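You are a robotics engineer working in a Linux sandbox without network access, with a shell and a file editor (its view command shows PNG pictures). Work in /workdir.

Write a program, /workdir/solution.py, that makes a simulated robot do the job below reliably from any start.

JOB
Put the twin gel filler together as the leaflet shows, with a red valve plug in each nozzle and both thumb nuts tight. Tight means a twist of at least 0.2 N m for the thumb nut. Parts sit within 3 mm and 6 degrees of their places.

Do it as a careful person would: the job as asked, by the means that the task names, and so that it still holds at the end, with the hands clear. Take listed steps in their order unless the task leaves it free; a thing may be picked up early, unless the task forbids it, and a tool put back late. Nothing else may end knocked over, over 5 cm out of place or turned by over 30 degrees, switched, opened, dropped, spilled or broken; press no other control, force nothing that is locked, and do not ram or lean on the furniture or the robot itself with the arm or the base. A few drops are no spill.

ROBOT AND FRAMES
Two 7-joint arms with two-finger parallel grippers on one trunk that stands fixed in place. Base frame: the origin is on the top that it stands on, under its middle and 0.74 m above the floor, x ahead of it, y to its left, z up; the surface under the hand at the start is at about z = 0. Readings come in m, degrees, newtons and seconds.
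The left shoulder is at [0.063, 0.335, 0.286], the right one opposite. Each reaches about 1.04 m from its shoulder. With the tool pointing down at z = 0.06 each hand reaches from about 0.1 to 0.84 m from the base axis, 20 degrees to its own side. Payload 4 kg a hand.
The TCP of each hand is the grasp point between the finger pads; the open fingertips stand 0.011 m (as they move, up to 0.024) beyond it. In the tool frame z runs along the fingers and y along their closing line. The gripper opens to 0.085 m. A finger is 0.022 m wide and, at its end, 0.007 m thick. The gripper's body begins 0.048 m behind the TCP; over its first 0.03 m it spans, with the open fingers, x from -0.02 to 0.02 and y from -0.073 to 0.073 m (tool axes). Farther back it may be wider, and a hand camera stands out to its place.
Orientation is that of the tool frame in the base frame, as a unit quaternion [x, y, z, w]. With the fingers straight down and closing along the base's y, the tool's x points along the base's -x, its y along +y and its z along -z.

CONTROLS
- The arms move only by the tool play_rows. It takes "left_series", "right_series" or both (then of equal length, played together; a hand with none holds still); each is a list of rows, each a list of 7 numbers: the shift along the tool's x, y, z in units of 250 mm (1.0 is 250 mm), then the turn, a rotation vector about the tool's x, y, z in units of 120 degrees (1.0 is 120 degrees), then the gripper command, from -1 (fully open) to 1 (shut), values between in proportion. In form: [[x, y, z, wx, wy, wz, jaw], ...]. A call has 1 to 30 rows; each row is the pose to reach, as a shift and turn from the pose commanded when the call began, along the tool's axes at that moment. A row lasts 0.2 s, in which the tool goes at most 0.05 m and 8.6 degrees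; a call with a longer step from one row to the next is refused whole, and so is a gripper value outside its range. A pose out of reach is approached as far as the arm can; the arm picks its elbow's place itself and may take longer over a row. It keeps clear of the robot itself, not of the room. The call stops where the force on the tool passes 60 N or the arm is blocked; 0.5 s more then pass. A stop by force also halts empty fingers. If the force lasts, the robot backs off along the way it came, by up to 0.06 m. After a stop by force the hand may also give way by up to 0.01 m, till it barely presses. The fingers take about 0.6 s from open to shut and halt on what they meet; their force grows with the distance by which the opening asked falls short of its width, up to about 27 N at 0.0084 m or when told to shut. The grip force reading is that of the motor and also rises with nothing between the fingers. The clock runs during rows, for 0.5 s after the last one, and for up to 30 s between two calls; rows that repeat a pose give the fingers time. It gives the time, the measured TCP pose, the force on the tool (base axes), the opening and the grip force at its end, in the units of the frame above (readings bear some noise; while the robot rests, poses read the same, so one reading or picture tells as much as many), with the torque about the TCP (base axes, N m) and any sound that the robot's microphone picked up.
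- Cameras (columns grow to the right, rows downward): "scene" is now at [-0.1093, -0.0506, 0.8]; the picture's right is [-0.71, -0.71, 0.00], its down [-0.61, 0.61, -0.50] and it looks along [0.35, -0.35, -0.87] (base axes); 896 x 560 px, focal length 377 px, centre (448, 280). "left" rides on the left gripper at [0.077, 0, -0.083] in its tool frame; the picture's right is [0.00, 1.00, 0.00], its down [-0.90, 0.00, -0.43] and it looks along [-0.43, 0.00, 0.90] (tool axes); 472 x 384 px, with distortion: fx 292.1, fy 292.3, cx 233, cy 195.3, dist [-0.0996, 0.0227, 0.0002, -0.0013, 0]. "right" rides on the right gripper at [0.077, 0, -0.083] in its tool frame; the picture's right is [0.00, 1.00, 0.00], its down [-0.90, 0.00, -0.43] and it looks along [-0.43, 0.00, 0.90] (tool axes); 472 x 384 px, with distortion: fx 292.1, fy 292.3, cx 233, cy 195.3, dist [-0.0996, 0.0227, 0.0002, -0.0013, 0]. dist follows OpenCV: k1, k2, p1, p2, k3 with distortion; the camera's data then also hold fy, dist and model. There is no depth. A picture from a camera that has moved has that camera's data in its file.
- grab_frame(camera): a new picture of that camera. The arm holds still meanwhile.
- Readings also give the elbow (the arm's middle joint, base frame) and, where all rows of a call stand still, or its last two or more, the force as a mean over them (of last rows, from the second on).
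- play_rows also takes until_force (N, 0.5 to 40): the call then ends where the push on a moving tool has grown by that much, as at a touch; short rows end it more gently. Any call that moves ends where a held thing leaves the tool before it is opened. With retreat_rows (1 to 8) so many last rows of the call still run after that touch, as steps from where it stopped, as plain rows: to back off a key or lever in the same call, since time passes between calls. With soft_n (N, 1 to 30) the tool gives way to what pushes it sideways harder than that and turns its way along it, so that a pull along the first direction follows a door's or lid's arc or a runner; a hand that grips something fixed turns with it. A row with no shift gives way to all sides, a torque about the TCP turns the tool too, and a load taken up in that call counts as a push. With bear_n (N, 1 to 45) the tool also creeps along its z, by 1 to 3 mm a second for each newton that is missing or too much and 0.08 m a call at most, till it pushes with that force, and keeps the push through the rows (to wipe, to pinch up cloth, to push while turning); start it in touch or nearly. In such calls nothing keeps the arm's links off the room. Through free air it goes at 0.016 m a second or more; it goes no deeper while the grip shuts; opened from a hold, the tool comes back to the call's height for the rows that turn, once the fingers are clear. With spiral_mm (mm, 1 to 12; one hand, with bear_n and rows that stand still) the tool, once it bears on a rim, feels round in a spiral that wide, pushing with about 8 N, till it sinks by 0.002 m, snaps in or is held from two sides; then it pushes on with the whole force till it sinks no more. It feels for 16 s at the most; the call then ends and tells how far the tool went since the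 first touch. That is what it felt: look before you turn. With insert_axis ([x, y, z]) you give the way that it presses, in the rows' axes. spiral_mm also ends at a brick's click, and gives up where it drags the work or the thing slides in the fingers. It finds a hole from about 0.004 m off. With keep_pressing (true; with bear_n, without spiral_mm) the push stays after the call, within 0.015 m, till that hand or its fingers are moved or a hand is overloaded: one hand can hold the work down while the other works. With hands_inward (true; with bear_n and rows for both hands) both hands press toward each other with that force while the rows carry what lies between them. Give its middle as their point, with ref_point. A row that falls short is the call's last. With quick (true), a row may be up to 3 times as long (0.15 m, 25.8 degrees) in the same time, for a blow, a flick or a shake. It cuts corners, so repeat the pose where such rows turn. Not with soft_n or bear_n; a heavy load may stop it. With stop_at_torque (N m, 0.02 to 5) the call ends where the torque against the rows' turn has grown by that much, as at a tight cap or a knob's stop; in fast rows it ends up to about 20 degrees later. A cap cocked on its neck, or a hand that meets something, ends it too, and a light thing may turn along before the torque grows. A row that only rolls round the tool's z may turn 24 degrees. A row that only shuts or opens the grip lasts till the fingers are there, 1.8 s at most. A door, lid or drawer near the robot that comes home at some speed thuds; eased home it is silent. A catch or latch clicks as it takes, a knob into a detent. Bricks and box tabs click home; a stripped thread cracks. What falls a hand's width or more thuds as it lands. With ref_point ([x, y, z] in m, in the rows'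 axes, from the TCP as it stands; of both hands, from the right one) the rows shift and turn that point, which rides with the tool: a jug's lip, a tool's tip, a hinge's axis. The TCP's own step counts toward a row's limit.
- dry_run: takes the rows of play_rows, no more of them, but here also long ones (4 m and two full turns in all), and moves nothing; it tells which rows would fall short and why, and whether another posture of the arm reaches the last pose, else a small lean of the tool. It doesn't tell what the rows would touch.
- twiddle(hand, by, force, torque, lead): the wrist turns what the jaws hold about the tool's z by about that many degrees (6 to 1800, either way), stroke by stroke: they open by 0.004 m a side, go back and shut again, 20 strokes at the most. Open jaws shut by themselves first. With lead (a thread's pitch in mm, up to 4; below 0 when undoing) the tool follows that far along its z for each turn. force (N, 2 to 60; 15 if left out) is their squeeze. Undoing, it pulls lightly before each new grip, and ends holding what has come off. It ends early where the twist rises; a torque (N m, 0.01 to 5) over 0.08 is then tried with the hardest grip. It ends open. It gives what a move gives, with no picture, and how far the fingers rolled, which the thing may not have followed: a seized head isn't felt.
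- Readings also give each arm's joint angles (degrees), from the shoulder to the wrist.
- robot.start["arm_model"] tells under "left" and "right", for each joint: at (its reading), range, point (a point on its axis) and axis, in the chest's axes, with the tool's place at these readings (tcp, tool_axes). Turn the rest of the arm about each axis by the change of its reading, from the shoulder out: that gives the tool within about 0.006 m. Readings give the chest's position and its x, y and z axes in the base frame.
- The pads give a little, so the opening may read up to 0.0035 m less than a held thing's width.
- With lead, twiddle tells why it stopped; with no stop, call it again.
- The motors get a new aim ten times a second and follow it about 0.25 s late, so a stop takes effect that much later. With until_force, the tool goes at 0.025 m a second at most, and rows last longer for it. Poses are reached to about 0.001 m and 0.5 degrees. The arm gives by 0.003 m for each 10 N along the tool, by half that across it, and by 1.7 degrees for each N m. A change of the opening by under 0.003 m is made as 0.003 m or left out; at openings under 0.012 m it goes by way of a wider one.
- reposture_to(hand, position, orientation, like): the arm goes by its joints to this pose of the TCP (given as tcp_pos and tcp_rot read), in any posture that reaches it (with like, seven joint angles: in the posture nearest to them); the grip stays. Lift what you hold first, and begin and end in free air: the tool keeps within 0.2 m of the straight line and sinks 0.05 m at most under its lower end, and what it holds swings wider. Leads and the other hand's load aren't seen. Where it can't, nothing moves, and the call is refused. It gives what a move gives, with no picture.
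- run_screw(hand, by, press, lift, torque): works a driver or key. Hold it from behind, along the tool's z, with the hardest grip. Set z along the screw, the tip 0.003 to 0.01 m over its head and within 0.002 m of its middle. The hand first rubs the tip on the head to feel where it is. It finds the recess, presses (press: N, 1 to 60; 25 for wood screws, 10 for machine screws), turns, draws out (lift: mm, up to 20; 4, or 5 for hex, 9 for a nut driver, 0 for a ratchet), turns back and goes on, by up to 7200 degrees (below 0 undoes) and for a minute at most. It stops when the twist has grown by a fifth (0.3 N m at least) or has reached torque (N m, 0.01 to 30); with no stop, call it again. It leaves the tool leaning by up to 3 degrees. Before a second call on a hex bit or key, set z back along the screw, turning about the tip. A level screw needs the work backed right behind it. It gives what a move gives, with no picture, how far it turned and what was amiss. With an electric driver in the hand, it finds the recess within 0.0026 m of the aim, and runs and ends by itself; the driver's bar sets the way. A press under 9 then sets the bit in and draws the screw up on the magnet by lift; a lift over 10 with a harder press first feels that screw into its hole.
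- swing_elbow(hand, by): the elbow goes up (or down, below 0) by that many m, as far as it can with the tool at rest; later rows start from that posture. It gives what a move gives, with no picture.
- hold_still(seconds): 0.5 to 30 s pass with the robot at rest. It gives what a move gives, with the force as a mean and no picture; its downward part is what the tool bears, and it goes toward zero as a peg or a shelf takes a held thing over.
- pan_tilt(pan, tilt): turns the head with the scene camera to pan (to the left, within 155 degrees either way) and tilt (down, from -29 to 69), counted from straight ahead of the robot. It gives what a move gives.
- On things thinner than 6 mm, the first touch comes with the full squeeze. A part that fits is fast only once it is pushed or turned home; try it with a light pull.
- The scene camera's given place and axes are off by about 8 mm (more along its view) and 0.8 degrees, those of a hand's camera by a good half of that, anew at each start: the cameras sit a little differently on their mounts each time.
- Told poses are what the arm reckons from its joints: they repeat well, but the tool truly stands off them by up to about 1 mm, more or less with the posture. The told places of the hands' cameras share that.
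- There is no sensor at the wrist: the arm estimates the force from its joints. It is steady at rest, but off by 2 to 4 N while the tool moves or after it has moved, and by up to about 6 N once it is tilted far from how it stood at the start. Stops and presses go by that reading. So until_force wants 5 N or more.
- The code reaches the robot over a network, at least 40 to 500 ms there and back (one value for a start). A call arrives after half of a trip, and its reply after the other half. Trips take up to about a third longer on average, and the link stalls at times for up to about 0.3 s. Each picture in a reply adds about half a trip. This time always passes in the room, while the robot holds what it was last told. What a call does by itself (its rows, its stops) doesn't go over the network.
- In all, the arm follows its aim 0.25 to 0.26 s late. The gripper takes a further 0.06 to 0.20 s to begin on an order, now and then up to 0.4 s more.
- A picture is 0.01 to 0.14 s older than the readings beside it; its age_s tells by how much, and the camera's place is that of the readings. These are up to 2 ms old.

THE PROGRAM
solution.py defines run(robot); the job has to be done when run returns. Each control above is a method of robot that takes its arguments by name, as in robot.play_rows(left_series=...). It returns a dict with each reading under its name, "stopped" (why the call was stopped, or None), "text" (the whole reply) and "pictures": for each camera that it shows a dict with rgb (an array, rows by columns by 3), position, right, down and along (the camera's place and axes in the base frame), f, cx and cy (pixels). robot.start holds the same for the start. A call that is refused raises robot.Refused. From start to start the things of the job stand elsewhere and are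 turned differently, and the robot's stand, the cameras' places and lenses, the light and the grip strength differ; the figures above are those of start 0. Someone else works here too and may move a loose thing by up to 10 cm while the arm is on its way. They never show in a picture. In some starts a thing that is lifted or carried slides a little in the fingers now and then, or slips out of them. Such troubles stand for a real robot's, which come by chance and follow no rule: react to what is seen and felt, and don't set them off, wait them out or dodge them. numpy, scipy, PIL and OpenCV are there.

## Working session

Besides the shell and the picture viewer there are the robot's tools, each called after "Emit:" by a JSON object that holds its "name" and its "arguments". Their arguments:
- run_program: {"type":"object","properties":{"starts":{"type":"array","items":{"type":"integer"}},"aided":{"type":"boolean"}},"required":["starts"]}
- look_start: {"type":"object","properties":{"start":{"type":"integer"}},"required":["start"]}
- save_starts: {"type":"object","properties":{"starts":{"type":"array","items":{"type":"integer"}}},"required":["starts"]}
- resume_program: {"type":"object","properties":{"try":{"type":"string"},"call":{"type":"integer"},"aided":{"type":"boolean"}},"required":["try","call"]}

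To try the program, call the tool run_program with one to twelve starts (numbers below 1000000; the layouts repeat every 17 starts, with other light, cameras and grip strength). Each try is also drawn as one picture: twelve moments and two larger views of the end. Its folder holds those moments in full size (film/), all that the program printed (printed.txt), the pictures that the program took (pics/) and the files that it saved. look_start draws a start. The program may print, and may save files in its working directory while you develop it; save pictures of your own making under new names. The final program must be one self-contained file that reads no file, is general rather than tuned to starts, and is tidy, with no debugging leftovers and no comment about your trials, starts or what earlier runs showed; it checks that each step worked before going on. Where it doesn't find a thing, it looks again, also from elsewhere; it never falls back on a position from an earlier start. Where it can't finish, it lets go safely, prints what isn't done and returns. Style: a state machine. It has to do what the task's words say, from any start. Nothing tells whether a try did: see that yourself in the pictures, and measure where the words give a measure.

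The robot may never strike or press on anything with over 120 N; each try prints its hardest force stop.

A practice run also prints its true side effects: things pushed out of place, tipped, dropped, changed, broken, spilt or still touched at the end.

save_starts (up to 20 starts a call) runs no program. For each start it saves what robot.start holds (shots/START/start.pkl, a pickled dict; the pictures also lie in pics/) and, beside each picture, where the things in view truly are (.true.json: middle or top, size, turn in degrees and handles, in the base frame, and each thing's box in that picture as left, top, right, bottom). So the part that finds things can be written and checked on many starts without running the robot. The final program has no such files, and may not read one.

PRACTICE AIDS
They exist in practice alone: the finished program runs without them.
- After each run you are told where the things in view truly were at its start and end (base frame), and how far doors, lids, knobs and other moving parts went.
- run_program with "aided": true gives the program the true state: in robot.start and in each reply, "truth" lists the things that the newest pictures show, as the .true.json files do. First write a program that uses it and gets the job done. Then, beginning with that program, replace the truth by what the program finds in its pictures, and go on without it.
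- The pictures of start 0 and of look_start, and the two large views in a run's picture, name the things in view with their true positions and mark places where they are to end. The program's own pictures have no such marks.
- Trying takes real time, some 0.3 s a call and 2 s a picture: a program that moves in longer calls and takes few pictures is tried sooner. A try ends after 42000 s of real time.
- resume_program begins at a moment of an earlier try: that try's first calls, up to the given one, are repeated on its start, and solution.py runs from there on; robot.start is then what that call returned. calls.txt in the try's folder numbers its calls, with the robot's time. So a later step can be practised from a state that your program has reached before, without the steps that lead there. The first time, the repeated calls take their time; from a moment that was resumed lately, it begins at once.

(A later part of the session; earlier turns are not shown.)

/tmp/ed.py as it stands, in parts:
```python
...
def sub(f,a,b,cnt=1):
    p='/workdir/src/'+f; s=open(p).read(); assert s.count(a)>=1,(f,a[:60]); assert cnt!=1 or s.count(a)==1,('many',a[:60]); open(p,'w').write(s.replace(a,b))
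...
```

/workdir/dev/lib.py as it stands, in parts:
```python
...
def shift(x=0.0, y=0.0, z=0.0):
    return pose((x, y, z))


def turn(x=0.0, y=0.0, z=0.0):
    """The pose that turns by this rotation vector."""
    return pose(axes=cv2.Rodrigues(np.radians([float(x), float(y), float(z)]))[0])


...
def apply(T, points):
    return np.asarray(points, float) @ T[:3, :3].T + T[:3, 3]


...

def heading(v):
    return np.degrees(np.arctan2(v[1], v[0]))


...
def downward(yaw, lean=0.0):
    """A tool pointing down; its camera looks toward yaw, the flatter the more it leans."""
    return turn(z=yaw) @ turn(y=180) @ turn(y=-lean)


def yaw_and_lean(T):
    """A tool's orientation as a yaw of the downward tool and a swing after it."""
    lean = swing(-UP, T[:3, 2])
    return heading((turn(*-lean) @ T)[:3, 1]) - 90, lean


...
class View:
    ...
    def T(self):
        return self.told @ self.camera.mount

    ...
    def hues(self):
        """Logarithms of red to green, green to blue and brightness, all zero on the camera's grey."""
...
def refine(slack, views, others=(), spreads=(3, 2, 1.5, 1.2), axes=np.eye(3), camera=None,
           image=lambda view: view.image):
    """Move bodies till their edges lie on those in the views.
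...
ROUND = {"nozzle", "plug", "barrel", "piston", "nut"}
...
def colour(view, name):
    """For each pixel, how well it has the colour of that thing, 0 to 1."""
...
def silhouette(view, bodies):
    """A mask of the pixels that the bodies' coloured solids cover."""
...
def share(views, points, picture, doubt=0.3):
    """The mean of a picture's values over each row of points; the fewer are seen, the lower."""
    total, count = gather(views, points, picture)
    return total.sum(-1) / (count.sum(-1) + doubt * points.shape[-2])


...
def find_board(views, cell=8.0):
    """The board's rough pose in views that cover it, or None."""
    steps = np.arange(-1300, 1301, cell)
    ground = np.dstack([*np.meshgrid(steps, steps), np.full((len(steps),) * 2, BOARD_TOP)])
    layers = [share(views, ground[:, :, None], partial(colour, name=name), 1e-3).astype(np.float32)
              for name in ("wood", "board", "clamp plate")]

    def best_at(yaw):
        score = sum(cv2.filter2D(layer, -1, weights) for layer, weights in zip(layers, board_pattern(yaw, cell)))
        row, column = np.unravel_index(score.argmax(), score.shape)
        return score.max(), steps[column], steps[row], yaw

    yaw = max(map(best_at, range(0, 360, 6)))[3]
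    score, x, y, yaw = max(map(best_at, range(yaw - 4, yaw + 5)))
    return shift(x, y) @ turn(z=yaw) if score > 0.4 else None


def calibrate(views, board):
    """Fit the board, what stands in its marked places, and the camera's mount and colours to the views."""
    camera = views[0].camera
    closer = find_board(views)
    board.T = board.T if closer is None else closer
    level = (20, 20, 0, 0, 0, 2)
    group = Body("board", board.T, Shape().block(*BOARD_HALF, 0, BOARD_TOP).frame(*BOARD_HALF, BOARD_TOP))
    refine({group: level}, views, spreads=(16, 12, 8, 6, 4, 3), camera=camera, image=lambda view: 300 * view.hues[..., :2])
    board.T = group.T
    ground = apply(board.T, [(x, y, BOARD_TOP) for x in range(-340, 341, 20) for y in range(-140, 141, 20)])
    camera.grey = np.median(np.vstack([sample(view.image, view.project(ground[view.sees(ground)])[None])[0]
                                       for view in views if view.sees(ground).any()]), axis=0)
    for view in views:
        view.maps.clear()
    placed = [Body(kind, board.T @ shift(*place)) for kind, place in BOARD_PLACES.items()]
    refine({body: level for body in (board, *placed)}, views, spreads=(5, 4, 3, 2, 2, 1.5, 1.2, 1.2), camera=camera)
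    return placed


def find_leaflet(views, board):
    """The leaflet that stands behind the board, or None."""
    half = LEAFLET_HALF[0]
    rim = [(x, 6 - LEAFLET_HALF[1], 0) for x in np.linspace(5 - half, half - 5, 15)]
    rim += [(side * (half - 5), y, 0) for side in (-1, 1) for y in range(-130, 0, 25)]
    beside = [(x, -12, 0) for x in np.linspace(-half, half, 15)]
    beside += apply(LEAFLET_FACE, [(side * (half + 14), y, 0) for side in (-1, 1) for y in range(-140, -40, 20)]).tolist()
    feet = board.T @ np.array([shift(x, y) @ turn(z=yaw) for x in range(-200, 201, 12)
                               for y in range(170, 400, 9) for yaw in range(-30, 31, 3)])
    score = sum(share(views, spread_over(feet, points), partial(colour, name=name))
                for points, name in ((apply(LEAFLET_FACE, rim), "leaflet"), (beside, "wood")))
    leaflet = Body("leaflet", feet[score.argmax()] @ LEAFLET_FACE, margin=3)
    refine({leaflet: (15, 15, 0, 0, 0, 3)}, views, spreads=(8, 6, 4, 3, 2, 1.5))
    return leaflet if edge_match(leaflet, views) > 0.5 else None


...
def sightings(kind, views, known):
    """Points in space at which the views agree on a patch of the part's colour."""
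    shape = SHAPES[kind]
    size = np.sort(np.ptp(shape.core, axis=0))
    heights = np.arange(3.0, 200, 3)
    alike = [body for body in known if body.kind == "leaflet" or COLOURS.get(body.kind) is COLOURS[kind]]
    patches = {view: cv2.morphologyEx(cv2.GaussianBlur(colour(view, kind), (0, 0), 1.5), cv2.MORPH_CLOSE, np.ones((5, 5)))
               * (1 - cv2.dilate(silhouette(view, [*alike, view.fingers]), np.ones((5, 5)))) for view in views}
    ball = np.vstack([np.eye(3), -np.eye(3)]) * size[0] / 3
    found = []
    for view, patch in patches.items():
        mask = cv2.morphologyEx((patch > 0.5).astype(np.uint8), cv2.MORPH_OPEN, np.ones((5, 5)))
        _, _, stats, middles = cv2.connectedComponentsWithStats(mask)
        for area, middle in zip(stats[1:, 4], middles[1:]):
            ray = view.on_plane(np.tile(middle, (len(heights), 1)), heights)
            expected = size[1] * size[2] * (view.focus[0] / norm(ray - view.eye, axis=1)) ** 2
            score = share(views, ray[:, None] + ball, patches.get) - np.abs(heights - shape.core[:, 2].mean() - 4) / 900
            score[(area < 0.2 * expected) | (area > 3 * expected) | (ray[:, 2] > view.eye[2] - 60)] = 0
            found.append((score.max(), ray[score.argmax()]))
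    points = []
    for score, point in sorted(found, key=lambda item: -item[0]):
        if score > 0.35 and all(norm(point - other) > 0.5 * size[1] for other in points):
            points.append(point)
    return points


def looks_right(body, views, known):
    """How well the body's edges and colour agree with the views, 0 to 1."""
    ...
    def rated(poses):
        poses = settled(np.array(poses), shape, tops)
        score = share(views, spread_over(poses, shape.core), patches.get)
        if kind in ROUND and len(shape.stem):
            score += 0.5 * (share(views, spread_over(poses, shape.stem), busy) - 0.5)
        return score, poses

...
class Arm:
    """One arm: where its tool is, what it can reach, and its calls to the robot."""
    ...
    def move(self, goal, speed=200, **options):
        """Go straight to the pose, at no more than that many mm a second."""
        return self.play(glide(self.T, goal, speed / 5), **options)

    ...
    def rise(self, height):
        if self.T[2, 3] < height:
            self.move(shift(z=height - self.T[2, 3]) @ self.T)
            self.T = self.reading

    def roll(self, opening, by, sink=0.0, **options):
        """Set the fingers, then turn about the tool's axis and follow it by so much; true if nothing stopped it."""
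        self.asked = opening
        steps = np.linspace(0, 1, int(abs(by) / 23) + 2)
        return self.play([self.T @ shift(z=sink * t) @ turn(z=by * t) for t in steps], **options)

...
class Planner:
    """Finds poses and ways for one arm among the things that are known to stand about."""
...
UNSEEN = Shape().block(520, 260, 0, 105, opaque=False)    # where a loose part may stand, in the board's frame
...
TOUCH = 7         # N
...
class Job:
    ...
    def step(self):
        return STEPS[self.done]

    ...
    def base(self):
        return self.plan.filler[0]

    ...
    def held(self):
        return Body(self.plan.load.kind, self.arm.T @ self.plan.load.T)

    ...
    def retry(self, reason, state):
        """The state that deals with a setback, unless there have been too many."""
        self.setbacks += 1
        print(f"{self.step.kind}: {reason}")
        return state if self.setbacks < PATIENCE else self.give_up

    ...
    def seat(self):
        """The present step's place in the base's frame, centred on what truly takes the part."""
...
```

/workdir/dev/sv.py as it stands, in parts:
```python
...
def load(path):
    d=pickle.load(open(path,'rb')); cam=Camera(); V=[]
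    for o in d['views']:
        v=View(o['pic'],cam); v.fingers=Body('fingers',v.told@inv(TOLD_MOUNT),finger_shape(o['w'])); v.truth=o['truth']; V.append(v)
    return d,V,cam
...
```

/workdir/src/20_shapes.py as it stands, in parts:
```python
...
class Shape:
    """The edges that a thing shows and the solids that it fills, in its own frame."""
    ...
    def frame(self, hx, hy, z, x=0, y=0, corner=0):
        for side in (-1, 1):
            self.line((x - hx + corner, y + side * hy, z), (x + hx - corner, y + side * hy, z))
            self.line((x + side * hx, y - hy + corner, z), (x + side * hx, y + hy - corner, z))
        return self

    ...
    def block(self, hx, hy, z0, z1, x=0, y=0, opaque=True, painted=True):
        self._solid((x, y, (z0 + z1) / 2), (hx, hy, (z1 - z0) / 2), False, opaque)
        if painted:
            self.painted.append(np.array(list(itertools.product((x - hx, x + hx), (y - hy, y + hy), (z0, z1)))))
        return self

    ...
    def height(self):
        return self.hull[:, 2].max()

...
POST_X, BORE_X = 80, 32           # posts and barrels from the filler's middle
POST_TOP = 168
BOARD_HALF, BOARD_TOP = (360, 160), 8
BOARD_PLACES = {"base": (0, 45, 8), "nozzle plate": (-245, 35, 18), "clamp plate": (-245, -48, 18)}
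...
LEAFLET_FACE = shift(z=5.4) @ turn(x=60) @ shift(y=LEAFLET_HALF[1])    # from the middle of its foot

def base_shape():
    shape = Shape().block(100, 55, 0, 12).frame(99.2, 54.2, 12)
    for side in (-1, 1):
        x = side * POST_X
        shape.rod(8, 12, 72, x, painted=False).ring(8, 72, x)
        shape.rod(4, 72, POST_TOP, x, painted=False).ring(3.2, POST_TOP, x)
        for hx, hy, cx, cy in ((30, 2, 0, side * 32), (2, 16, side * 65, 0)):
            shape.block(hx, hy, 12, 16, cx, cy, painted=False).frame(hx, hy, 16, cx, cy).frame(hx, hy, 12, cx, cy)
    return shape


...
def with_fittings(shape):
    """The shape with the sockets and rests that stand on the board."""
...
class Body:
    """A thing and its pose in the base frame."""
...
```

```bash
cd /workdir && sed -n 1,310p src/70_job.py
```

```text
# ---------------------------------------------------------------- the job

@dataclass
class Step:
    """A part and its place, as the leaflet shows it."""
    kind: str
    x: float                              # along the base, from its middle
    z: float                              # over the base's foot
    lead: float                           # the straight way down into the place
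    centred_on: str = "base"
    lean: float = 30                      # the most that the grasp may lean
    aside: float = 0                      # how far to the side the camera sees past the part
    entered: float = 4                    # how far short of the place a light push may end
    push: float = 0                       # the force that takes it further in the grip


def pair(kind, x, *arguments, **options):
    return [Step(kind, side * x, *arguments, **options) for side in (-1, 1)]


STEPS = [
    Step("pan", 0, 12, 6, entered=2.2),
    Step("nozzle plate", 0, 72, 96, aside=65),
    *pair("nozzle", BORE_X, 54, 26, "nozzle plate"),
    *pair("plug", BORE_X, 83, 12, "nozzle", lean=15, entered=15, push=45),
    *pair("barrel", BORE_X, 88, 15, "nozzle"),
    *pair("piston", BORE_X, 95, 49, "barrel", lean=25, entered=46.5, push=30),
    Step("clamp plate", 0, 144, 46, aside=65),
    *pair("nut", POST_X, 152, 16, lean=0, entered=11),
    Step("bar", 0, 178, 12, "piston", aside=30, entered=8, push=15),
]
MOUTHS = {        # the points of a part at which the next one enters
    "nozzle plate": [(-BORE_X, 0, 8), (BORE_X, 0, 8)], "nozzle": [(0, 0, 41)], "barrel": [(0, 0, 56)], "piston": [(0, 0, 95)],
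}
SURVEY = [        # points of the board and the directions from which to look at them
    (-260, 110, 180), (-260, -80, 0), (-30, -80, 180), (-30, 120, 90),
    (190, 120, 180), (190, -80, 0), (380, -80, 0), (380, 110, 0),
]
UNSEEN = Shape().block(520, 260, 0, 105, opaque=False)    # where a loose part may stand, in the board's frame
PITCH = 1.25
TIGHT = 0.21      # N m
CLEAR = 245       # the TCP's height at which the fingers are above the filler
TOUCH = 7         # N
STROKE = 150      # the wrist's turn on a nut; more would swing the elbow low
PATIENCE = 32     # setbacks in one step


class Job:
    """The state machine: each state is a method that does one thing, checks it and returns the next state."""

    def __init__(self, robot):
        self.robot = robot
        self.arm = self.plan = self.board = None
        self.done = 0                     # steps
        self.setbacks = 0                 # in the present step
        self.task = None
        self.which = 0                    # of the poses of the task's place
        self.misses = 0                   # of that place
        self.as_seen = None               # the held part's pose in the tool frame by the last picture alone
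        self.sought = None                # the point about which to look for parts
        self.hemmed_in = None             # a part that no grasp reaches
        self.inspected = set()            # parts that were found from near by
        self.doubted = np.zeros(3)        # where a part looked wrong from above; found there again, it is trusted
        self.last_views = []              # what the next search may use
        self.clamp_top = 0.0              # as the fingertips felt it

    def run(self):
        state = self.find_bench
        while state:
            try:
                state = state()
            except self.robot.Refused as refusal:
                state = None if state == self.give_up else self.retry(f"a call was refused ({refusal})", self.give_up)
        if self.done < len(STEPS):
            print("Not done:", ", ".join(step.kind for step in STEPS[self.done:]))

    # ------------------------------------------------------------ what the states share

    @property
    def step(self):
        return STEPS[self.done]

    @property
    def base(self):
        return self.plan.filler[0]

    @property
    def held(self):
        return Body(self.plan.load.kind, self.arm.T @ self.plan.load.T)

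    @property
    def final(self):
        """Whether the task takes the part to its place in the filler."""
        return self.task.place.on is self.base

    def retry(self, reason, state):
        """The state that deals with a setback, unless there have been too many."""
        self.setbacks += 1
        print(f"{self.step.kind}: {reason}")
        return state if self.setbacks < PATIENCE else self.give_up

    def lost(self, reason, part):
        """Forget the part, and look for it about where it was."""
        if part in self.plan.loose:
            self.plan.loose.remove(part)
        self.sought = np.array([*part.middle[:2], 25])
        return self.retry(reason, self.search)

    def hold_failed(self, reason):
        """The state that follows when carrying went wrong."""
        self.arm.grip(0)
        if self.arm.opening > 1.2:
            return self.retry(reason, self.set_aside)
        part, self.plan.load = self.held, None
        return self.lost("it slipped out of the fingers", part)

    def take_stock(self, views):
        """Bring the list of loose parts up to date with the views."""
        plan = self.plan
        for part in list(plan.loose):
            if sum(view.sees(apply(part.T, part.shape.core), set(plan.things) - {part}).mean() for view in views) > 1.5:
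                copy = Body(part.kind, part.T)
                refine({copy: (2, 2, 0.5, 0, 0, 1)}, views, set(plan.things) - {part})
                if looks_right(copy, views, set(plan.things) - {part}) < 0.2:
                    plan.loose.remove(part)
        for kind in ("clamp plate", "pan", "bar", "nut", "plug", "nozzle plate", "nozzle", "piston", "barrel"):
            missing = sum(step.kind == kind for step in STEPS) - sum(thing.kind == kind for thing in plan.things)
            if missing > 0:
                plan.loose += find_parts(kind, missing, views, plan.things)

    def look_carefully(self, look):
        """The views that look() takes while the hand stays above any loose part, known or not."""
        self.arm.rise(160)
        self.plan.fixed.append(Body("unseen", self.board.T, UNSEEN))
        views = look()
        self.plan.fixed.pop()
        return views

    def look_over_board(self):
        sights = [(apply(self.board.T, (x, y, 0)), heading(self.board.T[:3, 0]) + yaw) for x, y, yaw in SURVEY]
        return self.look_carefully(partial(self.plan.look_at, sights, 350))

    def seat(self):
        """The present step's place in the base's frame, centred on what truly takes the part."""
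        step = self.step
        mouths = [point for part in self.plan.filler if part.kind == step.centred_on
                  for point in apply(inv(self.base.T) @ part.T, MOUTHS.get(part.kind, np.zeros((0, 3))))
                  if abs(point[0] - step.x) < 40]
        x, y, _ = np.mean(mouths, axis=0) if mouths else (step.x, 0, 0)
        yaw = wrap(2 * heading(mouths[1] - mouths[0])) / 2 if len(mouths) == 2 else 0
        return shift(x, y, step.z) @ turn(z=yaw)

    def final_place(self):
        return Place(self.base, spins(self.step.kind, self.seat()), self.step.lead)

    def goal(self):
        place = self.final_place() if self.final else self.task.place
        return place.on.T @ place.poses[self.which]

    def aim(self, height):
        """The tool's pose that puts the held part so far over its goal."""
        return shift(z=height) @ self.goal() @ inv(self.plan.load.T)

    def gap(self):
        """How far the held part is above its goal."""
        return (self.arm.reading @ self.plan.load.T)[2, 3] - self.goal()[2, 3]

    def choose_pose(self):
        """Pick the place's pose that suits the way the part is held; true if there is one."""
        place, tool = self.task.place, inv(self.plan.load.T)
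        turning = [norm(rotation_vector(inv(self.arm.T) @ place.on.T @ T @ tool)) for T in place.poses]
        score = rate_place(self.plan, place, tool, self.task.grasp.loose, least=-1.5) - 0.02 * np.array(turning)
        self.which = score.argmax()
        return np.isfinite(score.max())

    def take_load(self, part):
        """Measure how the part that was just gripped lies in the fingers."""
        arm, grasp = self.arm, self.task.grasp
        view = arm.look()
        off = inv(arm.T) @ part.T @ grasp.T
        held = Body(part.kind, arm.T @ shift(off[0, 3], 0, off[2, 3]) @ turn(y=rotation_vector(off)[1]) @ inv(grasp.T))
        unsure = 0 if part.resting else 1
        refine({held: (1, 0.5, 0.5 * unsure, 0, 1.5 * unsure, 0.5)}, [view], axes=arm.T[:3, :3])
        seen = fit_held(held, view)
        if seen.score > edge_match(held, [view]) + 0.3:
            held = seen
        self.plan.loose.remove(part)
        self.plan.load = Body(part.kind, inv(arm.T) @ held.T)
        self.as_seen = inv(arm.T) @ seen.T

    def see_load(self, view):
        """Look whether the part has moved in the fingers; by how many degrees it has swung, or None if it isn't there."""
        arm, load = self.arm, self.plan.load
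        seen = fit_held(Body(load.kind, arm.T @ self.as_seen), view)
        if not arm.holds(self.task.grasp.width) or seen.score < 0.25:
            return None
        if pixels_apart(seen, arm.T @ self.as_seen, view) < 1.5:
            return 0
        before, self.as_seen = load.T, inv(arm.T) @ seen.T
        load.T = self.as_seen
        return angle_between(before[:3, 2], load.T[:3, 2])

    def see_place(self, view, slack):
        """Measure where the place is; true if it is in the view as expected."""
        plan = self.plan
        others = [*plan.things, self.held]
        group = tuple(plan.filler) if self.final else (self.board,)
        refine({group: (slack, slack, 0, 0, 0, slack / 4)}, [view], others)
        if not self.final:
            return True
        mates = [part for part in plan.filler[1:] if part.kind == self.step.centred_on]
        if mates:
            refine({part: (slack / 3, slack / 3, 0, 0, 0, 0) for part in mates}, [view], others, spreads=(2, 1.5, 1.2))
        return max(edge_match(part, [view], others) for part in plan.filler) > 0.35

    def tool_over(self, T, opening, part):
        """The best pose of the upright tool with its fingertips at T, or None."""
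        tools = np.array([T @ downward(yaw) @ shift(z=-fingertip(opening)) for yaw in range(0, 360, 15)])
        score = self.plan.rate(np.stack([shift(z=up) @ tools for up in (1, 15, 35)], 1), opening, 0, [part])
        score -= 0.03 * norm(rotation_vector(inv(self.arm.T) @ tools), axis=1)
        return tools[score.argmax()] if np.isfinite(score.max()) else None

    def feel(self, part, opening, force=0, point=None):
        """Touch the part's top, or that point of it, and press on it; how far it is above where it belongs, or None."""
        arm, step = self.arm, STEPS[self.plan.filler.index(part) - 1]
        point = point or (0, 0, part.shape.height)
        x, y, z = apply(part.T, point)
        home = self.base.T[2, 3] + step.z
        tool = self.tool_over(shift(x, y, home + point[2]), opening, part)
        if tool is None:
            return None
        above = max(z - home - point[2], 0) + 8
        arm.rise(tool[2, 3] + above + 10)
        arm.grip(opening)
        if not (self.plan.travel(shift(z=above + 10) @ tool) and arm.move(shift(z=above) @ tool)):
            return None
        touched = not arm.lower(above + 7, TOUCH)
        if touched and force:
            arm.bear(force)
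        arm.look()
        height = arm.T[2, 3] - tool[2, 3]
        arm.back_off(25)
        part.T[2, 3] = home + height
        return height if touched else None

    # ------------------------------------------------------------ states: finding

    def find_bench(self):
        """Find the board with the head's camera, and choose the arm."""
        robot = self.robot
        T = find_board([View(robot.start["pictures"]["scene"], Camera())])
        for pan, down in itertools.product((0, -45, 45, -90, 90), (60, 45)):
            if T is None:
                robot.pan_tilt(pan=pan, tilt=down)
                T = find_board([View(robot.grab_frame(camera="scene")["pictures"]["scene"], Camera())])
        if T is None:
            print("The board is nowhere to be seen.")
            return None
        self.board = Body("board", T)
        self.arm, idle = sorted((Arm(robot, side) for side in ("left", "right")), key=lambda arm: norm(arm.shoulder - T[:3, 3]))
        self.plan = Planner(self.arm)
        outward = shift(*idle.shoulder[:2]) @ turn(z=np.copysign(60, idle.shoulder[1]))
        idle.rise(380)
        idle.move(outward @ shift(300, 0, 400) @ downward(yaw_and_lean(idle.T)[0] - heading(idle.T[:3, 3] - idle.shoulder)))
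        self.arm.rise(320)
        return self.survey

    def survey(self):
        """Look over the board, set the hand's camera right by it, and find everything."""
        plan, board = self.plan, self.board
        behind = Shape().block(330, 200, 0, 268, y=440, opaque=False)
        plan.fixed += [Body("unseen", board.T @ shift(*BOARD_PLACES["base"]), Shape().block(130, 70, 0, 168, opaque=False)),
                       Body("unseen", board.T, behind)]
        views = self.look_over_board()
        del plan.fixed[-2:]
        base, *plates = calibrate(views, board) if len(views) > 4 else (None,)
        if not base or edge_match(board, views, [base, *plates]) < 0.5:
            self.setbacks += 4
            return self.retry("the board wasn't made out", self.survey)
        plan.fixed += [board, find_leaflet(views, board) or Body("unseen", board.T, behind)]
        plan.filler = [base]
        plan.loose = [plate for plate in plates if edge_match(plate, views, [base]) > 0.5]
        for plate in plan.loose:
            plate.resting, plate.score, plate.margin = True, 1, 1
        found = edge_match(base, views) > 0.55 or find_filler(views, plan.filler, plan.fixed)
        self.take_stock(views)
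        return self.choose if found else self.retry("the base wasn't found", self.find_base)

    def search(self):
        """Look from several sides where a part should be, and over the whole board if it isn't there."""
        plan, views = self.plan, self.last_views
        known, self.last_views = set(plan.loose), []
        self.arm.grip(40)
        for distance in (240, 380):
            look = partial(plan.look_round, self.sought, distance, (0, 30, -30)[self.setbacks % 3])
            self.take_stock(views + self.look_carefully(look))
            found = [part for part in plan.loose if part not in known and part.kind == self.step.kind]
            if found:
                self.inspected.update(part for part in found if norm(part.middle - self.sought) < 60)
                return self.choose
        self.take_stock(self.look_over_board())
        return self.choose

    def find_base(self):
        """Look again for the filler, which isn't where it was."""
        plan = self.plan
        self.arm.rise(CLEAR + 70)
        views = plan.look_round(self.base.T[:3, 3], 450)
        if not find_filler(views, plan.filler, plan.fixed):
            self.setbacks += 3
```

```bash
cd /workdir && sed -n 311,620p src/70_job.py
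```

```text
            return self.retry("the base wasn't found", self.find_base)
        return self.carry if plan.load else self.choose

    # ------------------------------------------------------------ states: moving a part

    def choose(self):
        """Decide which part to take and how: straight to its place if a grasp allows it, else to a rest first."""
        plan, step = self.plan, self.step
        parts = sorted((part for part in plan.loose if part.kind == step.kind), key=lambda part: -part.score)
        if not parts:
            self.setbacks += 3
            self.sought = self.base.middle * (1, 1, 0.3)
            return self.retry("none was found", self.search)
        parts = [part for part in parts if norm(part.middle - (self.base.T @ self.seat())[:3, 3]) < 70 and part.T[2, 3] > 15] or parts
        for part in parts:
            if part not in self.inspected and (part.score < 0.45 or tilt(part.T) > 30 or not part.resting):
                plan.loose.remove(part)
                self.sought, self.setbacks = part.middle, self.setbacks + 1
                return self.search if self.setbacks < PATIENCE else self.give_up
        upright = [grasp for grasp in grasps(step.kind) if grasp.lean <= step.lean]
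        tasks = [task for part in parts for task in ways_to_take(plan, part, upright)[:8]]
        self.task = best_task(plan, tasks, self.final_place())
        for part in parts:
            tasks = [] if self.task else ways_to_take(plan, part, grasps(step.kind))
            for place in rests(plan, self.board, part) if tasks else ():
                self.task = self.task or best_task(plan, tasks, place)
        if self.task:
            return self.pick
        self.setbacks += 1
        if parts[0] not in self.inspected:
            return self.lost("no grasp reaches it as it was seen", parts[0])
        self.hemmed_in = parts[0]
        return self.retry("no grasp reaches it", self.shove)

    def shove(self):
        """Push a part that no grasp reaches into the open."""
        arm, part = self.arm, self.hemmed_in
        found = way_to_shove(self.plan, self.board, part)
        if not found:
            self.setbacks += 2
            return self.lost("it can't be pushed free", part)
        tool, way = found
        arm.grip(0)
        if self.plan.travel(shift(z=50) @ tool):
            if arm.move(tool, until_force=TOUCH + 2):
                arm.move(shift(*way) @ tool, until_force=TOUCH + 2)
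                part.T = shift(*(arm.T - tool)[:3, 3] - 10 * unit(way)) @ part.T
                arm.move(shift(*-6 * unit(way)) @ arm.T)
            arm.rise(tool[2, 3] + 50)
        return self.lost("pushed aside", part)

    def pick(self):
        """Look at the part from above the grasp, take it and lift it."""
        arm, plan, task = self.arm, self.plan, self.task
        part = task.part
        part.T = task.T
        arm.grip(task.opening)
        if not plan.travel(part.T @ task.grasp.T @ shift(z=-HOVER)):
            return self.lost("the hand didn't get to it", part)
        view, others = arm.look(), set(plan.things) - {part}
        seen = fit_closely(part, view, others)
        if looks_right(seen, [view], others) > 0.27 and norm(seen.middle - part.middle) < (5 if part.kind in ROUND else 12):
            part.T = seen.T
        elif norm(part.middle - self.doubted) > 3:
            self.doubted, self.last_views = part.middle, [view]
            return self.lost("it isn't where it was", part)
        tool = part.T @ task.grasp.T
        reached = arm.move(tool @ shift(z=-18)) and any(arm.move(tool, until_force=force) for force in (TOUCH + 2, TOUCH))
        if reached or norm((arm.T - tool)[:3, 3]) < 2:
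            arm.grip(0)
        if not arm.holds(task.grasp.width) or arm.asked:
            arm.grip(task.opening)
            arm.back_off(HOVER)
            return self.lost("the grasp missed", part)
        self.take_load(part)
        arm.rise(arm.T[2, 3] + 40)
        self.misses = 0
        return self.carry

    def carry(self):
        """Bring the part over its place, and see how it lies in the fingers and where the place is now."""
        arm, plan = self.arm, self.plan
        if not arm.holds(self.task.grasp.width) or not self.choose_pose():
            return self.hold_failed("it can't be put in place as it is held")
        over = self.aim(self.task.place.lead + 25)
        aside = self.step.aside * self.final * self.base.T[:3, 1]
        if not any(arm.holds(self.task.grasp.width) and plan.travel(shift(*side * aside) @ over) for side in (-1, 1)):
            return self.hold_failed("no way leads to its place")
        view = arm.look()
        swung = self.see_load(view)
        if swung is None:
            return self.hold_failed("it lies askew in the fingers")
        if not self.see_place(view, 2):
            return self.retry("the filler isn't where it was", self.find_base)
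        return self.retry("it has swung in the fingers", self.carry) if swung > 5 else self.line_up

    def line_up(self):
        """Hold the part just over its place, and correct by one more picture."""
        arm, lead = self.arm, self.task.place.lead
        if not arm.move(self.aim(lead + 7), 100):
            return self.hold_failed("the way down is blocked")
        view = arm.look()
        swung = self.see_load(view)
        if swung is None:
            return self.hold_failed("it lies askew in the fingers")
        if swung > 5:
            return self.back_out("it has swung in the fingers")
        self.see_place(view, 0.7)
        return self.insert if arm.move(self.aim(lead + 4)) else self.back_out("the way down is blocked")

    def insert(self):
        """Lower the part into its place; after a miss, feel for the opening."""
        arm, step, lead = self.arm, self.step, self.task.place.lead
        entered = (step.entered if self.final else 4) + 0.5 * min(self.misses, 2)
        if self.final and step.aside and lead > 20 and arm.lower(self.gap() - lead + 12, TOUCH):
            swung = self.see_load(arm.look())
            if swung is None or swung > 3:
                return self.back_out("it caught on a post")
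        arm.lower(self.gap() + 5, TOUCH)
        if self.gap() > entered and self.misses % 2:
            arm.bear(TOUCH + 2, spiral=4)
            arm.lower(self.gap() + 5, TOUCH)
        if self.gap() > entered or not arm.holds(self.task.grasp.width):
            return self.back_out(f"it stopped {self.gap():.0f} mm short")
        return self.push if self.final and step.push and self.gap() > 1.5 else self.release

    def push(self):
        """Push a part that sits tight further in."""
        arm, step = self.arm, self.step
        if step.kind == "plug":
            arm.bear(step.push, spiral=4)
            if self.gap() < 4:
                arm.move(shift(*np.clip((self.base.T @ shift(step.x) - arm.T @ self.plan.load.T)[:2, 3], -2, 2)) @ arm.T)
                self.see_place(arm.look(), 2)
        else:
            arm.lower(self.gap() + 1 + 0.3 * step.push, step.push)
        return self.release if self.gap() < step.lead - 4 else self.back_out("it didn't go in")

    def back_out(self, reason):
        self.misses += 1
        self.arm.rise(self.aim(self.task.place.lead + 20)[2, 3])
        if not self.arm.holds(self.task.grasp.width) or self.misses > 3:
            return self.hold_failed(reason)
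        return self.retry(reason, self.carry)

    def release(self):
        """Let go, back off, and see that the part stays as it was put."""
        arm, plan = self.arm, self.plan
        part = Body(plan.load.kind, shift(z=max(self.gap(), 0) * (self.final and self.step.entered > 4)) @ self.goal())
        put = part.T
        arm.grip(self.task.grasp.loose)
        plan.load = None
        arm.back_off(45)
        view = arm.look()
        refine({part: (1.5, 1.5, 0, 1, 1, 1)}, [view], plan.things)
        stays = edge_match(part, [view], plan.things) > 0.28 and norm((part.T - put)[:3, 3]) < 3.5
        part.T = shift(*(part.middle - apply(put, part.shape.middle))[:2]) @ put
        if tilt(put) > 30:
            return self.lost("laid on its side for a better grasp", part)
        if not stays:
            arm.rise(CLEAR)
            return self.lost("it didn't stay as it was put", part)
        if self.final:
            plan.filler.append(part)
            checks = {"pan": self.try_floor, "clamp plate": self.gauge, "nut": self.run_down}
            return checks.get(part.kind, self.press if self.step.push else self.advance)
        part.resting, part.score, part.margin = True, 1, 1.5
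        plan.loose.append(part)
        self.inspected.add(part)
        arm.rise(150)
        return self.retry("set down for a better grasp", self.choose)

    def set_aside(self):
        """Put down what the fingers hold, however it lies in them, and look for it there."""
        return self.lost("put down to be taken anew", self.put_down())

    def put_down(self):
        """Lower the held part onto a free spot and let go; the part as it was then."""
        arm, plan, part = self.arm, self.plan, self.held
        foot = (*part.middle[:2], apply(part.T, part.shape.hull)[:, 2].min())
        for spot in free_spots(plan, self.board, part.middle):
            if plan.travel(shift(*apply(self.board.T, spot) + 30 * UP - foot) @ part.T @ inv(plan.load.T)):
                break
        arm.lower(arm.T[2, 3], TOUCH)
        arm.grip(max(arm.opening + 10, 14))
        part, plan.load = self.held, None
        arm.back_off(HOVER)
        return part

    # ------------------------------------------------------------ states: making fast

    def unfit(self, reason):
        """Count the last part as loose again."""
        self.task.part = self.plan.filler.pop()
        self.task.part.resting, self.task.part.score = True, 1
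        self.plan.loose.append(self.task.part)
        self.inspected.add(self.task.part)
        self.arm.rise(CLEAR)
        return self.retry(reason, self.choose)

    def try_floor(self):
        """Feel toward two corners of its floor that the pan lies between its rails, not on one."""
        for point in ((-30, -8, 4), (30, 8, 4)):
            height = self.feel(self.plan.filler[-1], 0, point=point)
            if height is not None and height > 1.3:
                return self.lost("it lies on a rail", self.plan.filler.pop())
        return self.advance

    def press(self):
        """Feel with the fingertips that the part is home, and press it there if it isn't."""
        for force, most in ((0, 1.5), (45, 2), (45, 3)):
            height = self.feel(self.plan.filler[-1], 0, force)
            if height is not None and -4 < height < most:
                return self.advance
        return self.unfit("it didn't go home")

    def gauge(self):
        """Feel that the clamp plate lies on the barrels; the nuts are measured against that height."""
        self.clamp_top = self.feel(self.plan.filler[-1], 14)
        if self.clamp_top is None or abs(self.clamp_top) > 2.5:
            return self.unfit("it doesn't lie on the barrels")
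        return self.advance

    def reach_nut(self, nut):
        """Put the open fingers about the nut, with the wrist ready for a stroke; true if they came there."""
        grasp = next(grasp for grasp in grasps("nut") if not grasp.lean)
        tools = np.array([nut.T @ turn(z=yaw) @ grasp.T for yaw in range(0, 360, 5)])
        tool = tools[np.abs(self.arm.posture(tools)[3] - STROKE / 2).argmin()]
        self.arm.grip(grasp.loose)
        return (self.plan.travel(shift(z=35) @ tool) and self.arm.move(shift(z=18) @ tool)
                and self.arm.move(tool, until_force=TOUCH + 2))

    def run_down(self):
        """Screw the nut down till it nearly touches: tightened alone, it would lever the clamp plate up."""
        arm, nut = self.arm, self.plan.filler[-1]
        height = self.feel(nut, 14)
        if height is None or height > self.step.entered:
            return self.unfit("it doesn't sit on the thread")
        way = height - self.clamp_top - 0.4
        if way < 0.5:
            return self.tighten if self.step.x > 0 else self.advance
        count = int(np.ceil(way / PITCH * 360 / STROKE))
        stroke = way / PITCH * 360 / count
        if self.reach_nut(nut):
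            for k in range(count):
                if not (arm.roll(0, stroke, way / count, stop_at_torque=0.5) and arm.roll(36, -stroke * (k < count - 1))):
                    break
        arm.grip(36)
        arm.back_off(35)
        self.setbacks += 2
        return self.run_down if self.setbacks < PATIENCE else self.retry("it doesn't screw down", self.give_up)

    def wring(self, nut):
        """Turn the nut as hard as the fingers can; the most twist that was felt.

        The twist rises and falls as the pads slip over the nut's facets, so the last stroke is read in many steps.
        """
        arm = self.arm
        reached = self.reach_nut(nut)
        idle, felt = [arm.torque[2]], []
        for steps, back in ((1, STROKE), (8, 0)) if reached else ():
            for _ in range(steps):
                arm.roll(0, STROKE / steps, stop_at_torque=0.7)
                felt.append(arm.torque[2])
            arm.roll(36, max(arm.twist - STROKE / 2, -back))
            idle.append(arm.torque[2])
        arm.back_off(35)
        return max(felt, default=idle[0]) - np.mean(idle)

    def tighten(self):
        """Tighten the nuts by turns, till each has borne the twist after the other's first turn."""
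        first, second = self.plan.filler[-2:]
        self.wring(second)
        slack = [first, second]
        for _ in range(4):
            slack = [nut for nut in slack if self.wring(nut) < TIGHT]
        return self.retry("the nuts don't get tight", self.give_up) if slack else self.advance

    def advance(self):
        print(f"{self.step.kind}: in place")
        self.done, self.setbacks = self.done + 1, 0
        self.arm.rise(CLEAR)
        return self.choose if self.done < len(STEPS) else self.finish

    # ------------------------------------------------------------ states: ending

    def finish(self):
        self.arm.rise(CLEAR + 80)
        print("The filler is put together.")

    def give_up(self):
        """Let go safely, and take the hand out of the way."""
        if self.plan and self.plan.load:
            self.put_down()
        if self.plan:
            self.arm.rise(CLEAR + 80)


def run(robot):
    Job(robot).run()
```

```bash
cd /workdir && awk 'length > 120 {print FILENAME":"FNR": "length": "$0}' src/*.py; python3 -m pyflakes dev/lib.py 2>&1 | head; cat dev/ed.py; python3 - <<'E'
import ast,re,collections
src=''.join(open(f).read() for f in sorted(__import__('glob').glob('/workdir/src/*.py')))
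t=ast.parse(src)
names=collections.Counter(re.findall(r'[A-Za-z_]\w*',src))
for n in ast.walk(t):
    if isinstance(n,(ast.FunctionDef,ast.ClassDef)) and names[n.name]<2: print('def',n.name)
    if isinstance(n,ast.Name) and isinstance(n.ctx,ast.Store) and names[n.id]<2: print('name',n.id,n.lineno)
    if isinstance(n,ast.Attribute) and isinstance(n.ctx,ast.Store) and names[n.attr]<2: print('attr',n.attr)
    if isinstance(n,ast.alias) and names[(n.asname or n.name)]<2: print('imp',n.name)
for f in ast.walk(t):
    if isinstance(f,ast.FunctionDef):
        st={n.id for n in ast.walk(f) if isinstance(n,ast.Name) and isinstance(n.ctx,ast.Store)}|{a.arg for a in f.args.args}
        ld={n.id for n in ast.walk(f) if isinstance(n,ast.Name) and isinstance(n.ctx,ast.Load)}
        u=st-ld-{'_','self'}
        if u: print(f.name,u)
E
```

```text
src/20_shapes.py:61: 126:         return np.vstack([corners.mean(0) + k * (corners - corners.mean(0)) for corners in self.painted for k in (0.92, 0.6)])
src/20_shapes.py:190: 121:     "board": with_fittings(Shape().block(*BOARD_HALF, 0, BOARD_TOP).frame(*BOARD_HALF, BOARD_TOP).frame(*BOARD_HALF, 0)),
src/40_finding.py:73: 122:     x, y, _ = apply(turn(z=-yaw), np.dstack([*np.meshgrid(steps, steps), np.zeros((len(steps),) * 2)])).transpose(2, 0, 1)
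src/40_finding.py:106: 123:     refine({group: level}, views, spreads=(16, 12, 8, 6, 4, 3), camera=camera, image=lambda view: 300 * view.hues[..., :2])
src/40_finding.py:124: 122:     beside += apply(LEAFLET_FACE, [(side * (half + 14), y, 0) for side in (-1, 1) for y in range(-140, -40, 20)]).tolist()
src/40_finding.py:166: 122:     patches = {view: cv2.morphologyEx(cv2.GaussianBlur(colour(view, kind), (0, 0), 1.5), cv2.MORPH_CLOSE, np.ones((5, 5)))
src/40_finding.py:230: 121:     return [Body(part.kind, part.T @ shift(x), resting=part.resting) for x in (-10, -5, 5, 10) if part.kind not in ROUND]
src/40_finding.py:249: 121:         scores, ring = rated([shift(*point) @ turn(z=yaw) @ turn(x=lying) @ shift(*-middle) for yaw in range(0, 360, 8)])
src/40_finding.py:253: 121:                 steps = chance.normal(size=(80, 6)) * (8, 8, 0, wobble, wobble, 8) * scale * (np.arange(80) > 0)[:, None]
src/40_finding.py:279: 121:     rivals = [Body(kind, shift(*up * sight / sight[2]) @ part.T, resting=part.resting) for up in (-BOARD_TOP, BOARD_TOP)]
src/70_job.py:33: 126:     "nozzle plate": [(-BORE_X, 0, 8), (BORE_X, 0, 8)], "nozzle": [(0, 0, 41)], "barrel": [(0, 0, 56)], "piston": [(0, 0, 95)],
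src/70_job.py:192: 122:         """Look whether the part has moved in the fingers; by how many degrees it has swung, or None if it isn't there."""
src/70_job.py:260: 128:         self.arm, idle = sorted((Arm(robot, side) for side in ("left", "right")), key=lambda arm: norm(arm.shoulder - T[:3, 3]))
src/70_job.py:264: 124:         idle.move(outward @ shift(300, 0, 400) @ downward(yaw_and_lean(idle.T)[0] - heading(idle.T[:3, 3] - idle.shoulder)))
src/70_job.py:272: 124:         plan.fixed += [Body("unseen", board.T @ shift(*BOARD_PLACES["base"]), Shape().block(130, 70, 0, 168, opaque=False)),
src/70_job.py:324: 134:         parts = [part for part in parts if norm(part.middle - (self.base.T @ self.seat())[:3, 3]) < 70 and part.T[2, 3] > 15] or parts
src/70_job.py:372: 124:         if looks_right(seen, [view], others) > 0.27 and norm(seen.middle - part.middle) < (5 if part.kind in ROUND else 12):
src/70_job.py:378: 122:         reached = arm.move(tool @ shift(z=-18)) and any(arm.move(tool, until_force=force) for force in (TOUCH + 2, TOUCH))
src/70_job.py:443: 121:                 arm.move(shift(*np.clip((self.base.T @ shift(step.x) - arm.T @ self.plan.load.T)[:2, 3], -2, 2)) @ arm.T)
src/70_job.py:556: 122:                 if not (arm.roll(0, stroke, way / count, stop_at_torque=0.5) and arm.roll(36, -stroke * (k < count - 1))):
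python3.13: No module named pyflakes
import re
def sub(f,a,b,cnt=1):
    p='/workdir/src/'+f; s=open(p).read(); assert s.count(a)>=1,(f,a[:60]); assert cnt!=1 or s.count(a)==1,('many',a[:60]); open(p,'w').write(s.replace(a,b))
def func(f,name,new):
    """replace def name (method or function) wholly"""
    p='/workdir/src/'+f; L=open(p).read().split('\n'); i=[k for k,l in enumerate(L) if re.match(r'\s*def '+name+r'\(',l)]; assert len(i)==1,(name,i); i=i[0]
    ind=len(L[i])-len(L[i].lstrip()); k=i+1
    while k<len(L) and (not L[k].strip() or len(L[k])-len(L[k].lstrip())>ind): k+=1
    while not L[k-1].strip(): k-=1
    if not new:
        while k<len(L) and not L[k].strip() and not L[i-1].strip() and i>0: i-=1
    L[i:k]=new.strip('\n').split('\n') if new else []; open(p,'w').write('\n'.join(L))
def __post_init__
```

```bash
cd /workdir && cp -r src /workdir/dev/src_before_tidy && cd dev && python3 - <<'E'
from ed import *
sub('20_shapes.py','''        return np.vstack([corners.mean(0) + k * (corners - corners.mean(0)) for corners in self.painted for k in (0.92, 0.6)])''',
'''        return np.vstack([corners.mean(0) + k * (corners - corners.mean(0))
                          for corners in self.painted for k in (0.92, 0.6)])''')
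sub('20_shapes.py','''def base_shape():''','''def board_shape():
    return Shape().block(*BOARD_HALF, 0, BOARD_TOP).frame(*BOARD_HALF, BOARD_TOP)


def base_shape():''')
sub('20_shapes.py','''with_fittings(Shape().block(*BOARD_HALF, 0, BOARD_TOP).frame(*BOARD_HALF, BOARD_TOP).frame(*BOARD_HALF, 0)),''','''with_fittings(board_shape().frame(*BOARD_HALF, 0)),''')
sub('40_finding.py','''    x, y, _ = apply(turn(z=-yaw), np.dstack([*np.meshgrid(steps, steps), np.zeros((len(steps),) * 2)])).transpose(2, 0, 1)
''','''    x, y, _ = apply(turn(z=-yaw), grid(steps, 0)).transpose(2, 0, 1)
''')
sub('40_finding.py','''    ground = np.dstack([*np.meshgrid(steps, steps), np.full((len(steps),) * 2, BOARD_TOP)])
    layers = [share(views, ground[:, :, None], partial''','''    layers = [share(views, grid(steps, BOARD_TOP)[:, :, None], partial''')
sub('10_geometry.py','''def heading(v):''','''def grid(steps, z):
    """A level square of points at that height."""
    return np.dstack([*np.meshgrid(steps, steps), np.full((len(steps),) * 2, z)])


def heading(v):''')
sub('40_finding.py','''    group = Body("board", board.T, Shape().block(*BOARD_HALF, 0, BOARD_TOP).frame(*BOARD_HALF, BOARD_TOP))
    refine({group: level}, views, spreads=(16, 12, 8, 6, 4, 3), camera=camera, image=lambda view: 300 * view.hues[..., :2])
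    board.T = group.T''','''    bare = Body("board", board.T, board_shape())
    refine({bare: level}, views, spreads=(16, 12, 8, 6, 4, 3), camera=camera,
           image=lambda view: 300 * view.hues[..., :2])
    board.T = bare.T''')
sub('40_finding.py','''    beside = [(x, -12, 0) for x in np.linspace(-half, half, 15)]
    beside += apply(LEAFLET_FACE, [(side * (half + 14), y, 0) for side in (-1, 1) for y in range(-140, -40, 20)]).tolist()
''','''    flanks = [(side * (half + 14), y, 0) for side in (-1, 1) for y in range(-140, -40, 20)]
    beside = [(x, -12, 0) for x in np.linspace(-half, half, 15)] + apply(LEAFLET_FACE, flanks).tolist()
''')
sub('40_finding.py','''    patches = {view: cv2.morphologyEx(cv2.GaussianBlur(colour(view, kind), (0, 0), 1.5), cv2.MORPH_CLOSE, np.ones((5, 5)))
               * (1 - cv2.dilate(silhouette(view, [*alike, view.fingers]), np.ones((5, 5)))) for view in views}
''','''    brush = np.ones((5, 5))
    patches = {view: cv2.morphologyEx(cv2.GaussianBlur(colour(view, kind), (0, 0), 1.5), cv2.MORPH_CLOSE, brush)
               * (1 - cv2.dilate(silhouette(view, [*alike, view.fingers]), brush)) for view in views}
''')
sub('40_finding.py','''cv2.MORPH_OPEN, np.ones((5, 5)))''','''cv2.MORPH_OPEN, brush)''')
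sub('40_finding.py','''    return [Body(part.kind, part.T @ shift(x), resting=part.resting) for x in (-10, -5, 5, 10) if part.kind not in ROUND]''',
'''    offsets = () if part.kind in ROUND else (-10, -5, 5, 10)
    return [Body(part.kind, part.T @ shift(x), resting=part.resting) for x in offsets]''')
sub('40_finding.py','''        scores, ring = rated([shift(*point) @ turn(z=yaw) @ turn(x=lying) @ shift(*-middle) for yaw in range(0, 360, 8)])
''','''        tipped = turn(x=lying) @ shift(*-middle)
        scores, ring = rated([shift(*point) @ turn(z=yaw) @ tipped for yaw in range(0, 360, 8)])
''')
sub('40_finding.py','''                steps = chance.normal(size=(80, 6)) * (8, 8, 0, wobble, wobble, 8) * scale * (np.arange(80) > 0)[:, None]
''','''                steps = chance.normal(size=(80, 6)) * (8, 8, 0, wobble, wobble, 8) * scale
                steps[0] = 0
''')
sub('40_finding.py','''    rivals = [Body(kind, shift(*up * sight / sight[2]) @ part.T, resting=part.resting) for up in (-BOARD_TOP, BOARD_TOP)]
''','''    rivals = [Body(kind, shift(*up * sight / sight[2]) @ part.T, resting=part.resting)
              for up in (-BOARD_TOP, BOARD_TOP)]
''')
sub('70_job.py','''    "nozzle plate": [(-BORE_X, 0, 8), (BORE_X, 0, 8)], "nozzle": [(0, 0, 41)], "barrel": [(0, 0, 56)], "piston": [(0, 0, 95)],
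''','''    "nozzle plate": [(-BORE_X, 0, 8), (BORE_X, 0, 8)],
    "nozzle": [(0, 0, 41)],
    "barrel": [(0, 0, 56)],
    "piston": [(0, 0, 95)],
''')
sub('70_job.py','''"""Look whether the part has moved in the fingers; by how many degrees it has swung, or None if it isn't there."""''',
'''"""See how the part lies in the fingers now; by how many degrees it has swung, or None if it isn't there."""''')
sub('70_job.py','''        self.arm, idle = sorted((Arm(robot, side) for side in ("left", "right")), key=lambda arm: norm(arm.shoulder - T[:3, 3]))
        self.plan = Planner(self.arm)
        outward = shift(*idle.shoulder[:2]) @ turn(z=np.copysign(60, idle.shoulder[1]))
        idle.rise(380)
        idle.move(outward @ shift(300, 0, 400) @ downward(yaw_and_lean(idle.T)[0] - heading(idle.T[:3, 3] - idle.shoulder)))
''','''        arms = Arm(robot, "left"), Arm(robot, "right")
        self.arm, idle = sorted(arms, key=lambda arm: norm(arm.shoulder - T[:3, 3]))
        self.plan = Planner(self.arm)
        idle.park()
''')
sub('50_arm.py','''    def roll(self, opening''','''    def park(self):
        """Go up and out to the arm's own side, out of the other's way."""
        self.rise(380)
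        outward = shift(*self.shoulder[:2]) @ turn(z=np.copysign(60, self.shoulder[1])) @ shift(300, 0, 400)
        self.move(outward @ downward(yaw_and_lean(self.T)[0] - heading(self.T[:3, 3] - self.shoulder)))

    def roll(self, opening''')
sub('70_job.py','''        behind = Shape().block(330, 200, 0, 268, y=440, opaque=False)
        plan.fixed += [Body("unseen", board.T @ shift(*BOARD_PLACES["base"]), Shape().block(130, 70, 0, 168, opaque=False)),
                       Body("unseen", board.T, behind)]
''','''        plan.fixed += [Body("unseen", board.T, shape) for shape in (ABOUT_BASE, BEHIND_BOARD)]
''')
sub('70_job.py','''or Body("unseen", board.T, behind)]''','''or Body("unseen", board.T, BEHIND_BOARD)]''')
sub('70_job.py','''UNSEEN = Shape().block(520, 260, 0, 105, opaque=False)    # where a loose part may stand, in the board's frame
''','''# Where loose parts, the base and the leaflet may stand before they have been seen, in the board's frame:
ABOUT_BOARD = Shape().block(520, 260, 0, 105, opaque=False)
ABOUT_BASE = Shape().block(130, 70, BOARD_TOP, BOARD_TOP + POST_TOP, *BOARD_PLACES["base"][:2], opaque=False)
BEHIND_BOARD = Shape().block(330, 200, 0, 268, y=440, opaque=False)
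''')
sub('70_job.py','''Body("unseen", self.board.T, UNSEEN)''','''Body("unseen", self.board.T, ABOUT_BOARD)''')
sub('70_job.py','''        parts = [part for part in parts if norm(part.middle - (self.base.T @ self.seat())[:3, 3]) < 70 and part.T[2, 3] > 15] or parts
''','''        seat = (self.base.T @ self.seat())[:3, 3]
        in_the_way = [part for part in parts if norm(part.middle - seat) < 70 and part.T[2, 3] > 15]
        parts = in_the_way or parts
''')
sub('70_job.py','''        if looks_right(seen, [view], others) > 0.27 and norm(seen.middle - part.middle) < (5 if part.kind in ROUND else 12):
''','''        near = norm(seen.middle - part.middle) < (5 if part.kind in ROUND else 12)
        if near and looks_right(seen, [view], others) > 0.27:
''')
sub('70_job.py','''        reached = arm.move(tool @ shift(z=-18)) and any(arm.move(tool, until_force=force) for force in (TOUCH + 2, TOUCH))
''','''        reached = (arm.move(tool @ shift(z=-18))
                   and any(arm.move(tool, until_force=force) for force in (TOUCH + 2, TOUCH)))
''')
sub('70_job.py','''                arm.move(shift(*np.clip((self.base.T @ shift(step.x) - arm.T @ self.plan.load.T)[:2, 3], -2, 2)) @ arm.T)
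''','''                off_centre = (self.held.T - self.base.T @ shift(step.x))[:2, 3]
                arm.move(shift(*np.clip(-off_centre, -2, 2)) @ arm.T)
''')
sub('70_job.py','''                if not (arm.roll(0, stroke, way / count, stop_at_torque=0.5) and arm.roll(36, -stroke * (k < count - 1))):
''','''                back = stroke if k < count - 1 else 0
                if not (arm.roll(0, stroke, way / count, stop_at_torque=0.5) and arm.roll(36, -back)):
''')
sub('70_job.py','''            except self.robot.Refused as refusal:
                state = None if state == self.give_up else self.retry(f"a call was refused ({refusal})", self.give_up)
''','''            except (self.robot.Refused, ValueError) as error:
                print(f"Can't go on: {error}")
                state = None if state == self.give_up else self.give_up
''')
E
cd .. && awk 'length > 120 {print FILENAME":"FNR": "length": "$0}' src/*.py; grep -n "UNSEEN" -r src dev/*.py | grep -v lib.py; python3 build.py; cd dev; (time python3 stock.py 0 | tail -12) 2>&1; cat stock.py | head -40
```

```text
dev/h_spy.py:6:        if o is UNSEEN: return ('g', 'UNSEEN')
14 14 []  True 0.0 True 0.0 True 0.0 16.2
20 14 []  True 0.0 True 0.0 True 0.0 16.4
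24 14 []  True 0.1 True 0.1 True 0.1 18.4
27 14 []  True 0.1 True 0.1 True 0.1 16.0
17 14 []  True 0.0 True 0.0 True 0.0 18.2
29 14 []  True 0.0 True 0.0 True 0.0 18.1
18 14 []  True 0.1 True 0.1 True 0.1 16.4
23 14 []  True 0.1 True 0.1 True 0.1 18.9
33 14 []  True 0.1 True 0.1 True 0.1 21.9

real	2m51.151s
user	2m51.145s
sys	0m0.871s
from cal import *
def fresh(p):
    d,V,board,P=loaded(p); r=R_(); r.start=d.get('start') or fake(14).start; j=Job(r); j.arm=Arm(r,d['side']); j.arm.camera=V[0].camera; j.plan=Planner(j.arm); j.board=board
    j.plan.fixed+=[board,find_leaflet(V,board)]; j.plan.filler=[P[0]]; j.plan.loose=P[1:]
    for b in P[1:]: b.resting,b.score,b.margin=True,1,1
    j.arm.T=V[-1].fingers.T
    return j,V
def cached(p):
    j,V=fresh(p); j.plan.loose=[Body(k,T,resting=r,score=s,margin=m) for k,T,r,s,m in pickle.load(open(p.replace('survey','stock'),'rb'))]; return j,V
if __name__=='__main__':
  for p in surveys()[int(sys.argv[1])::2]:
    j,V=fresh(p); t0=time.time(); j.take_stock(V); T=truth_bodies(V)
    pickle.dump([(b.kind,b.T,b.resting,b.score,b.margin) for b in j.plan.loose],open(p.replace('survey','stock'),'wb'))
    err=[(b.kind,min(norm(t.c-b.middle) for t in T if t.kind==b.kind)) for b in j.plan.loose]
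    s=''
    for dx,dy,a in ((90,-30,20),(-70,60,-10),(30,-90,0)):
        f=[Body('base',j.base.T@shift(dx,dy)@turn(z=a))]; ok=find_filler(V[1:5],f,j.plan.fixed); s+=f' {ok} {norm(f[0].middle-j.base.middle):.1f}'
    print(p[-13:-11],len(err),[(k,round(e)) for k,e in err if e>4],s,round(time.time()-t0,1))
```

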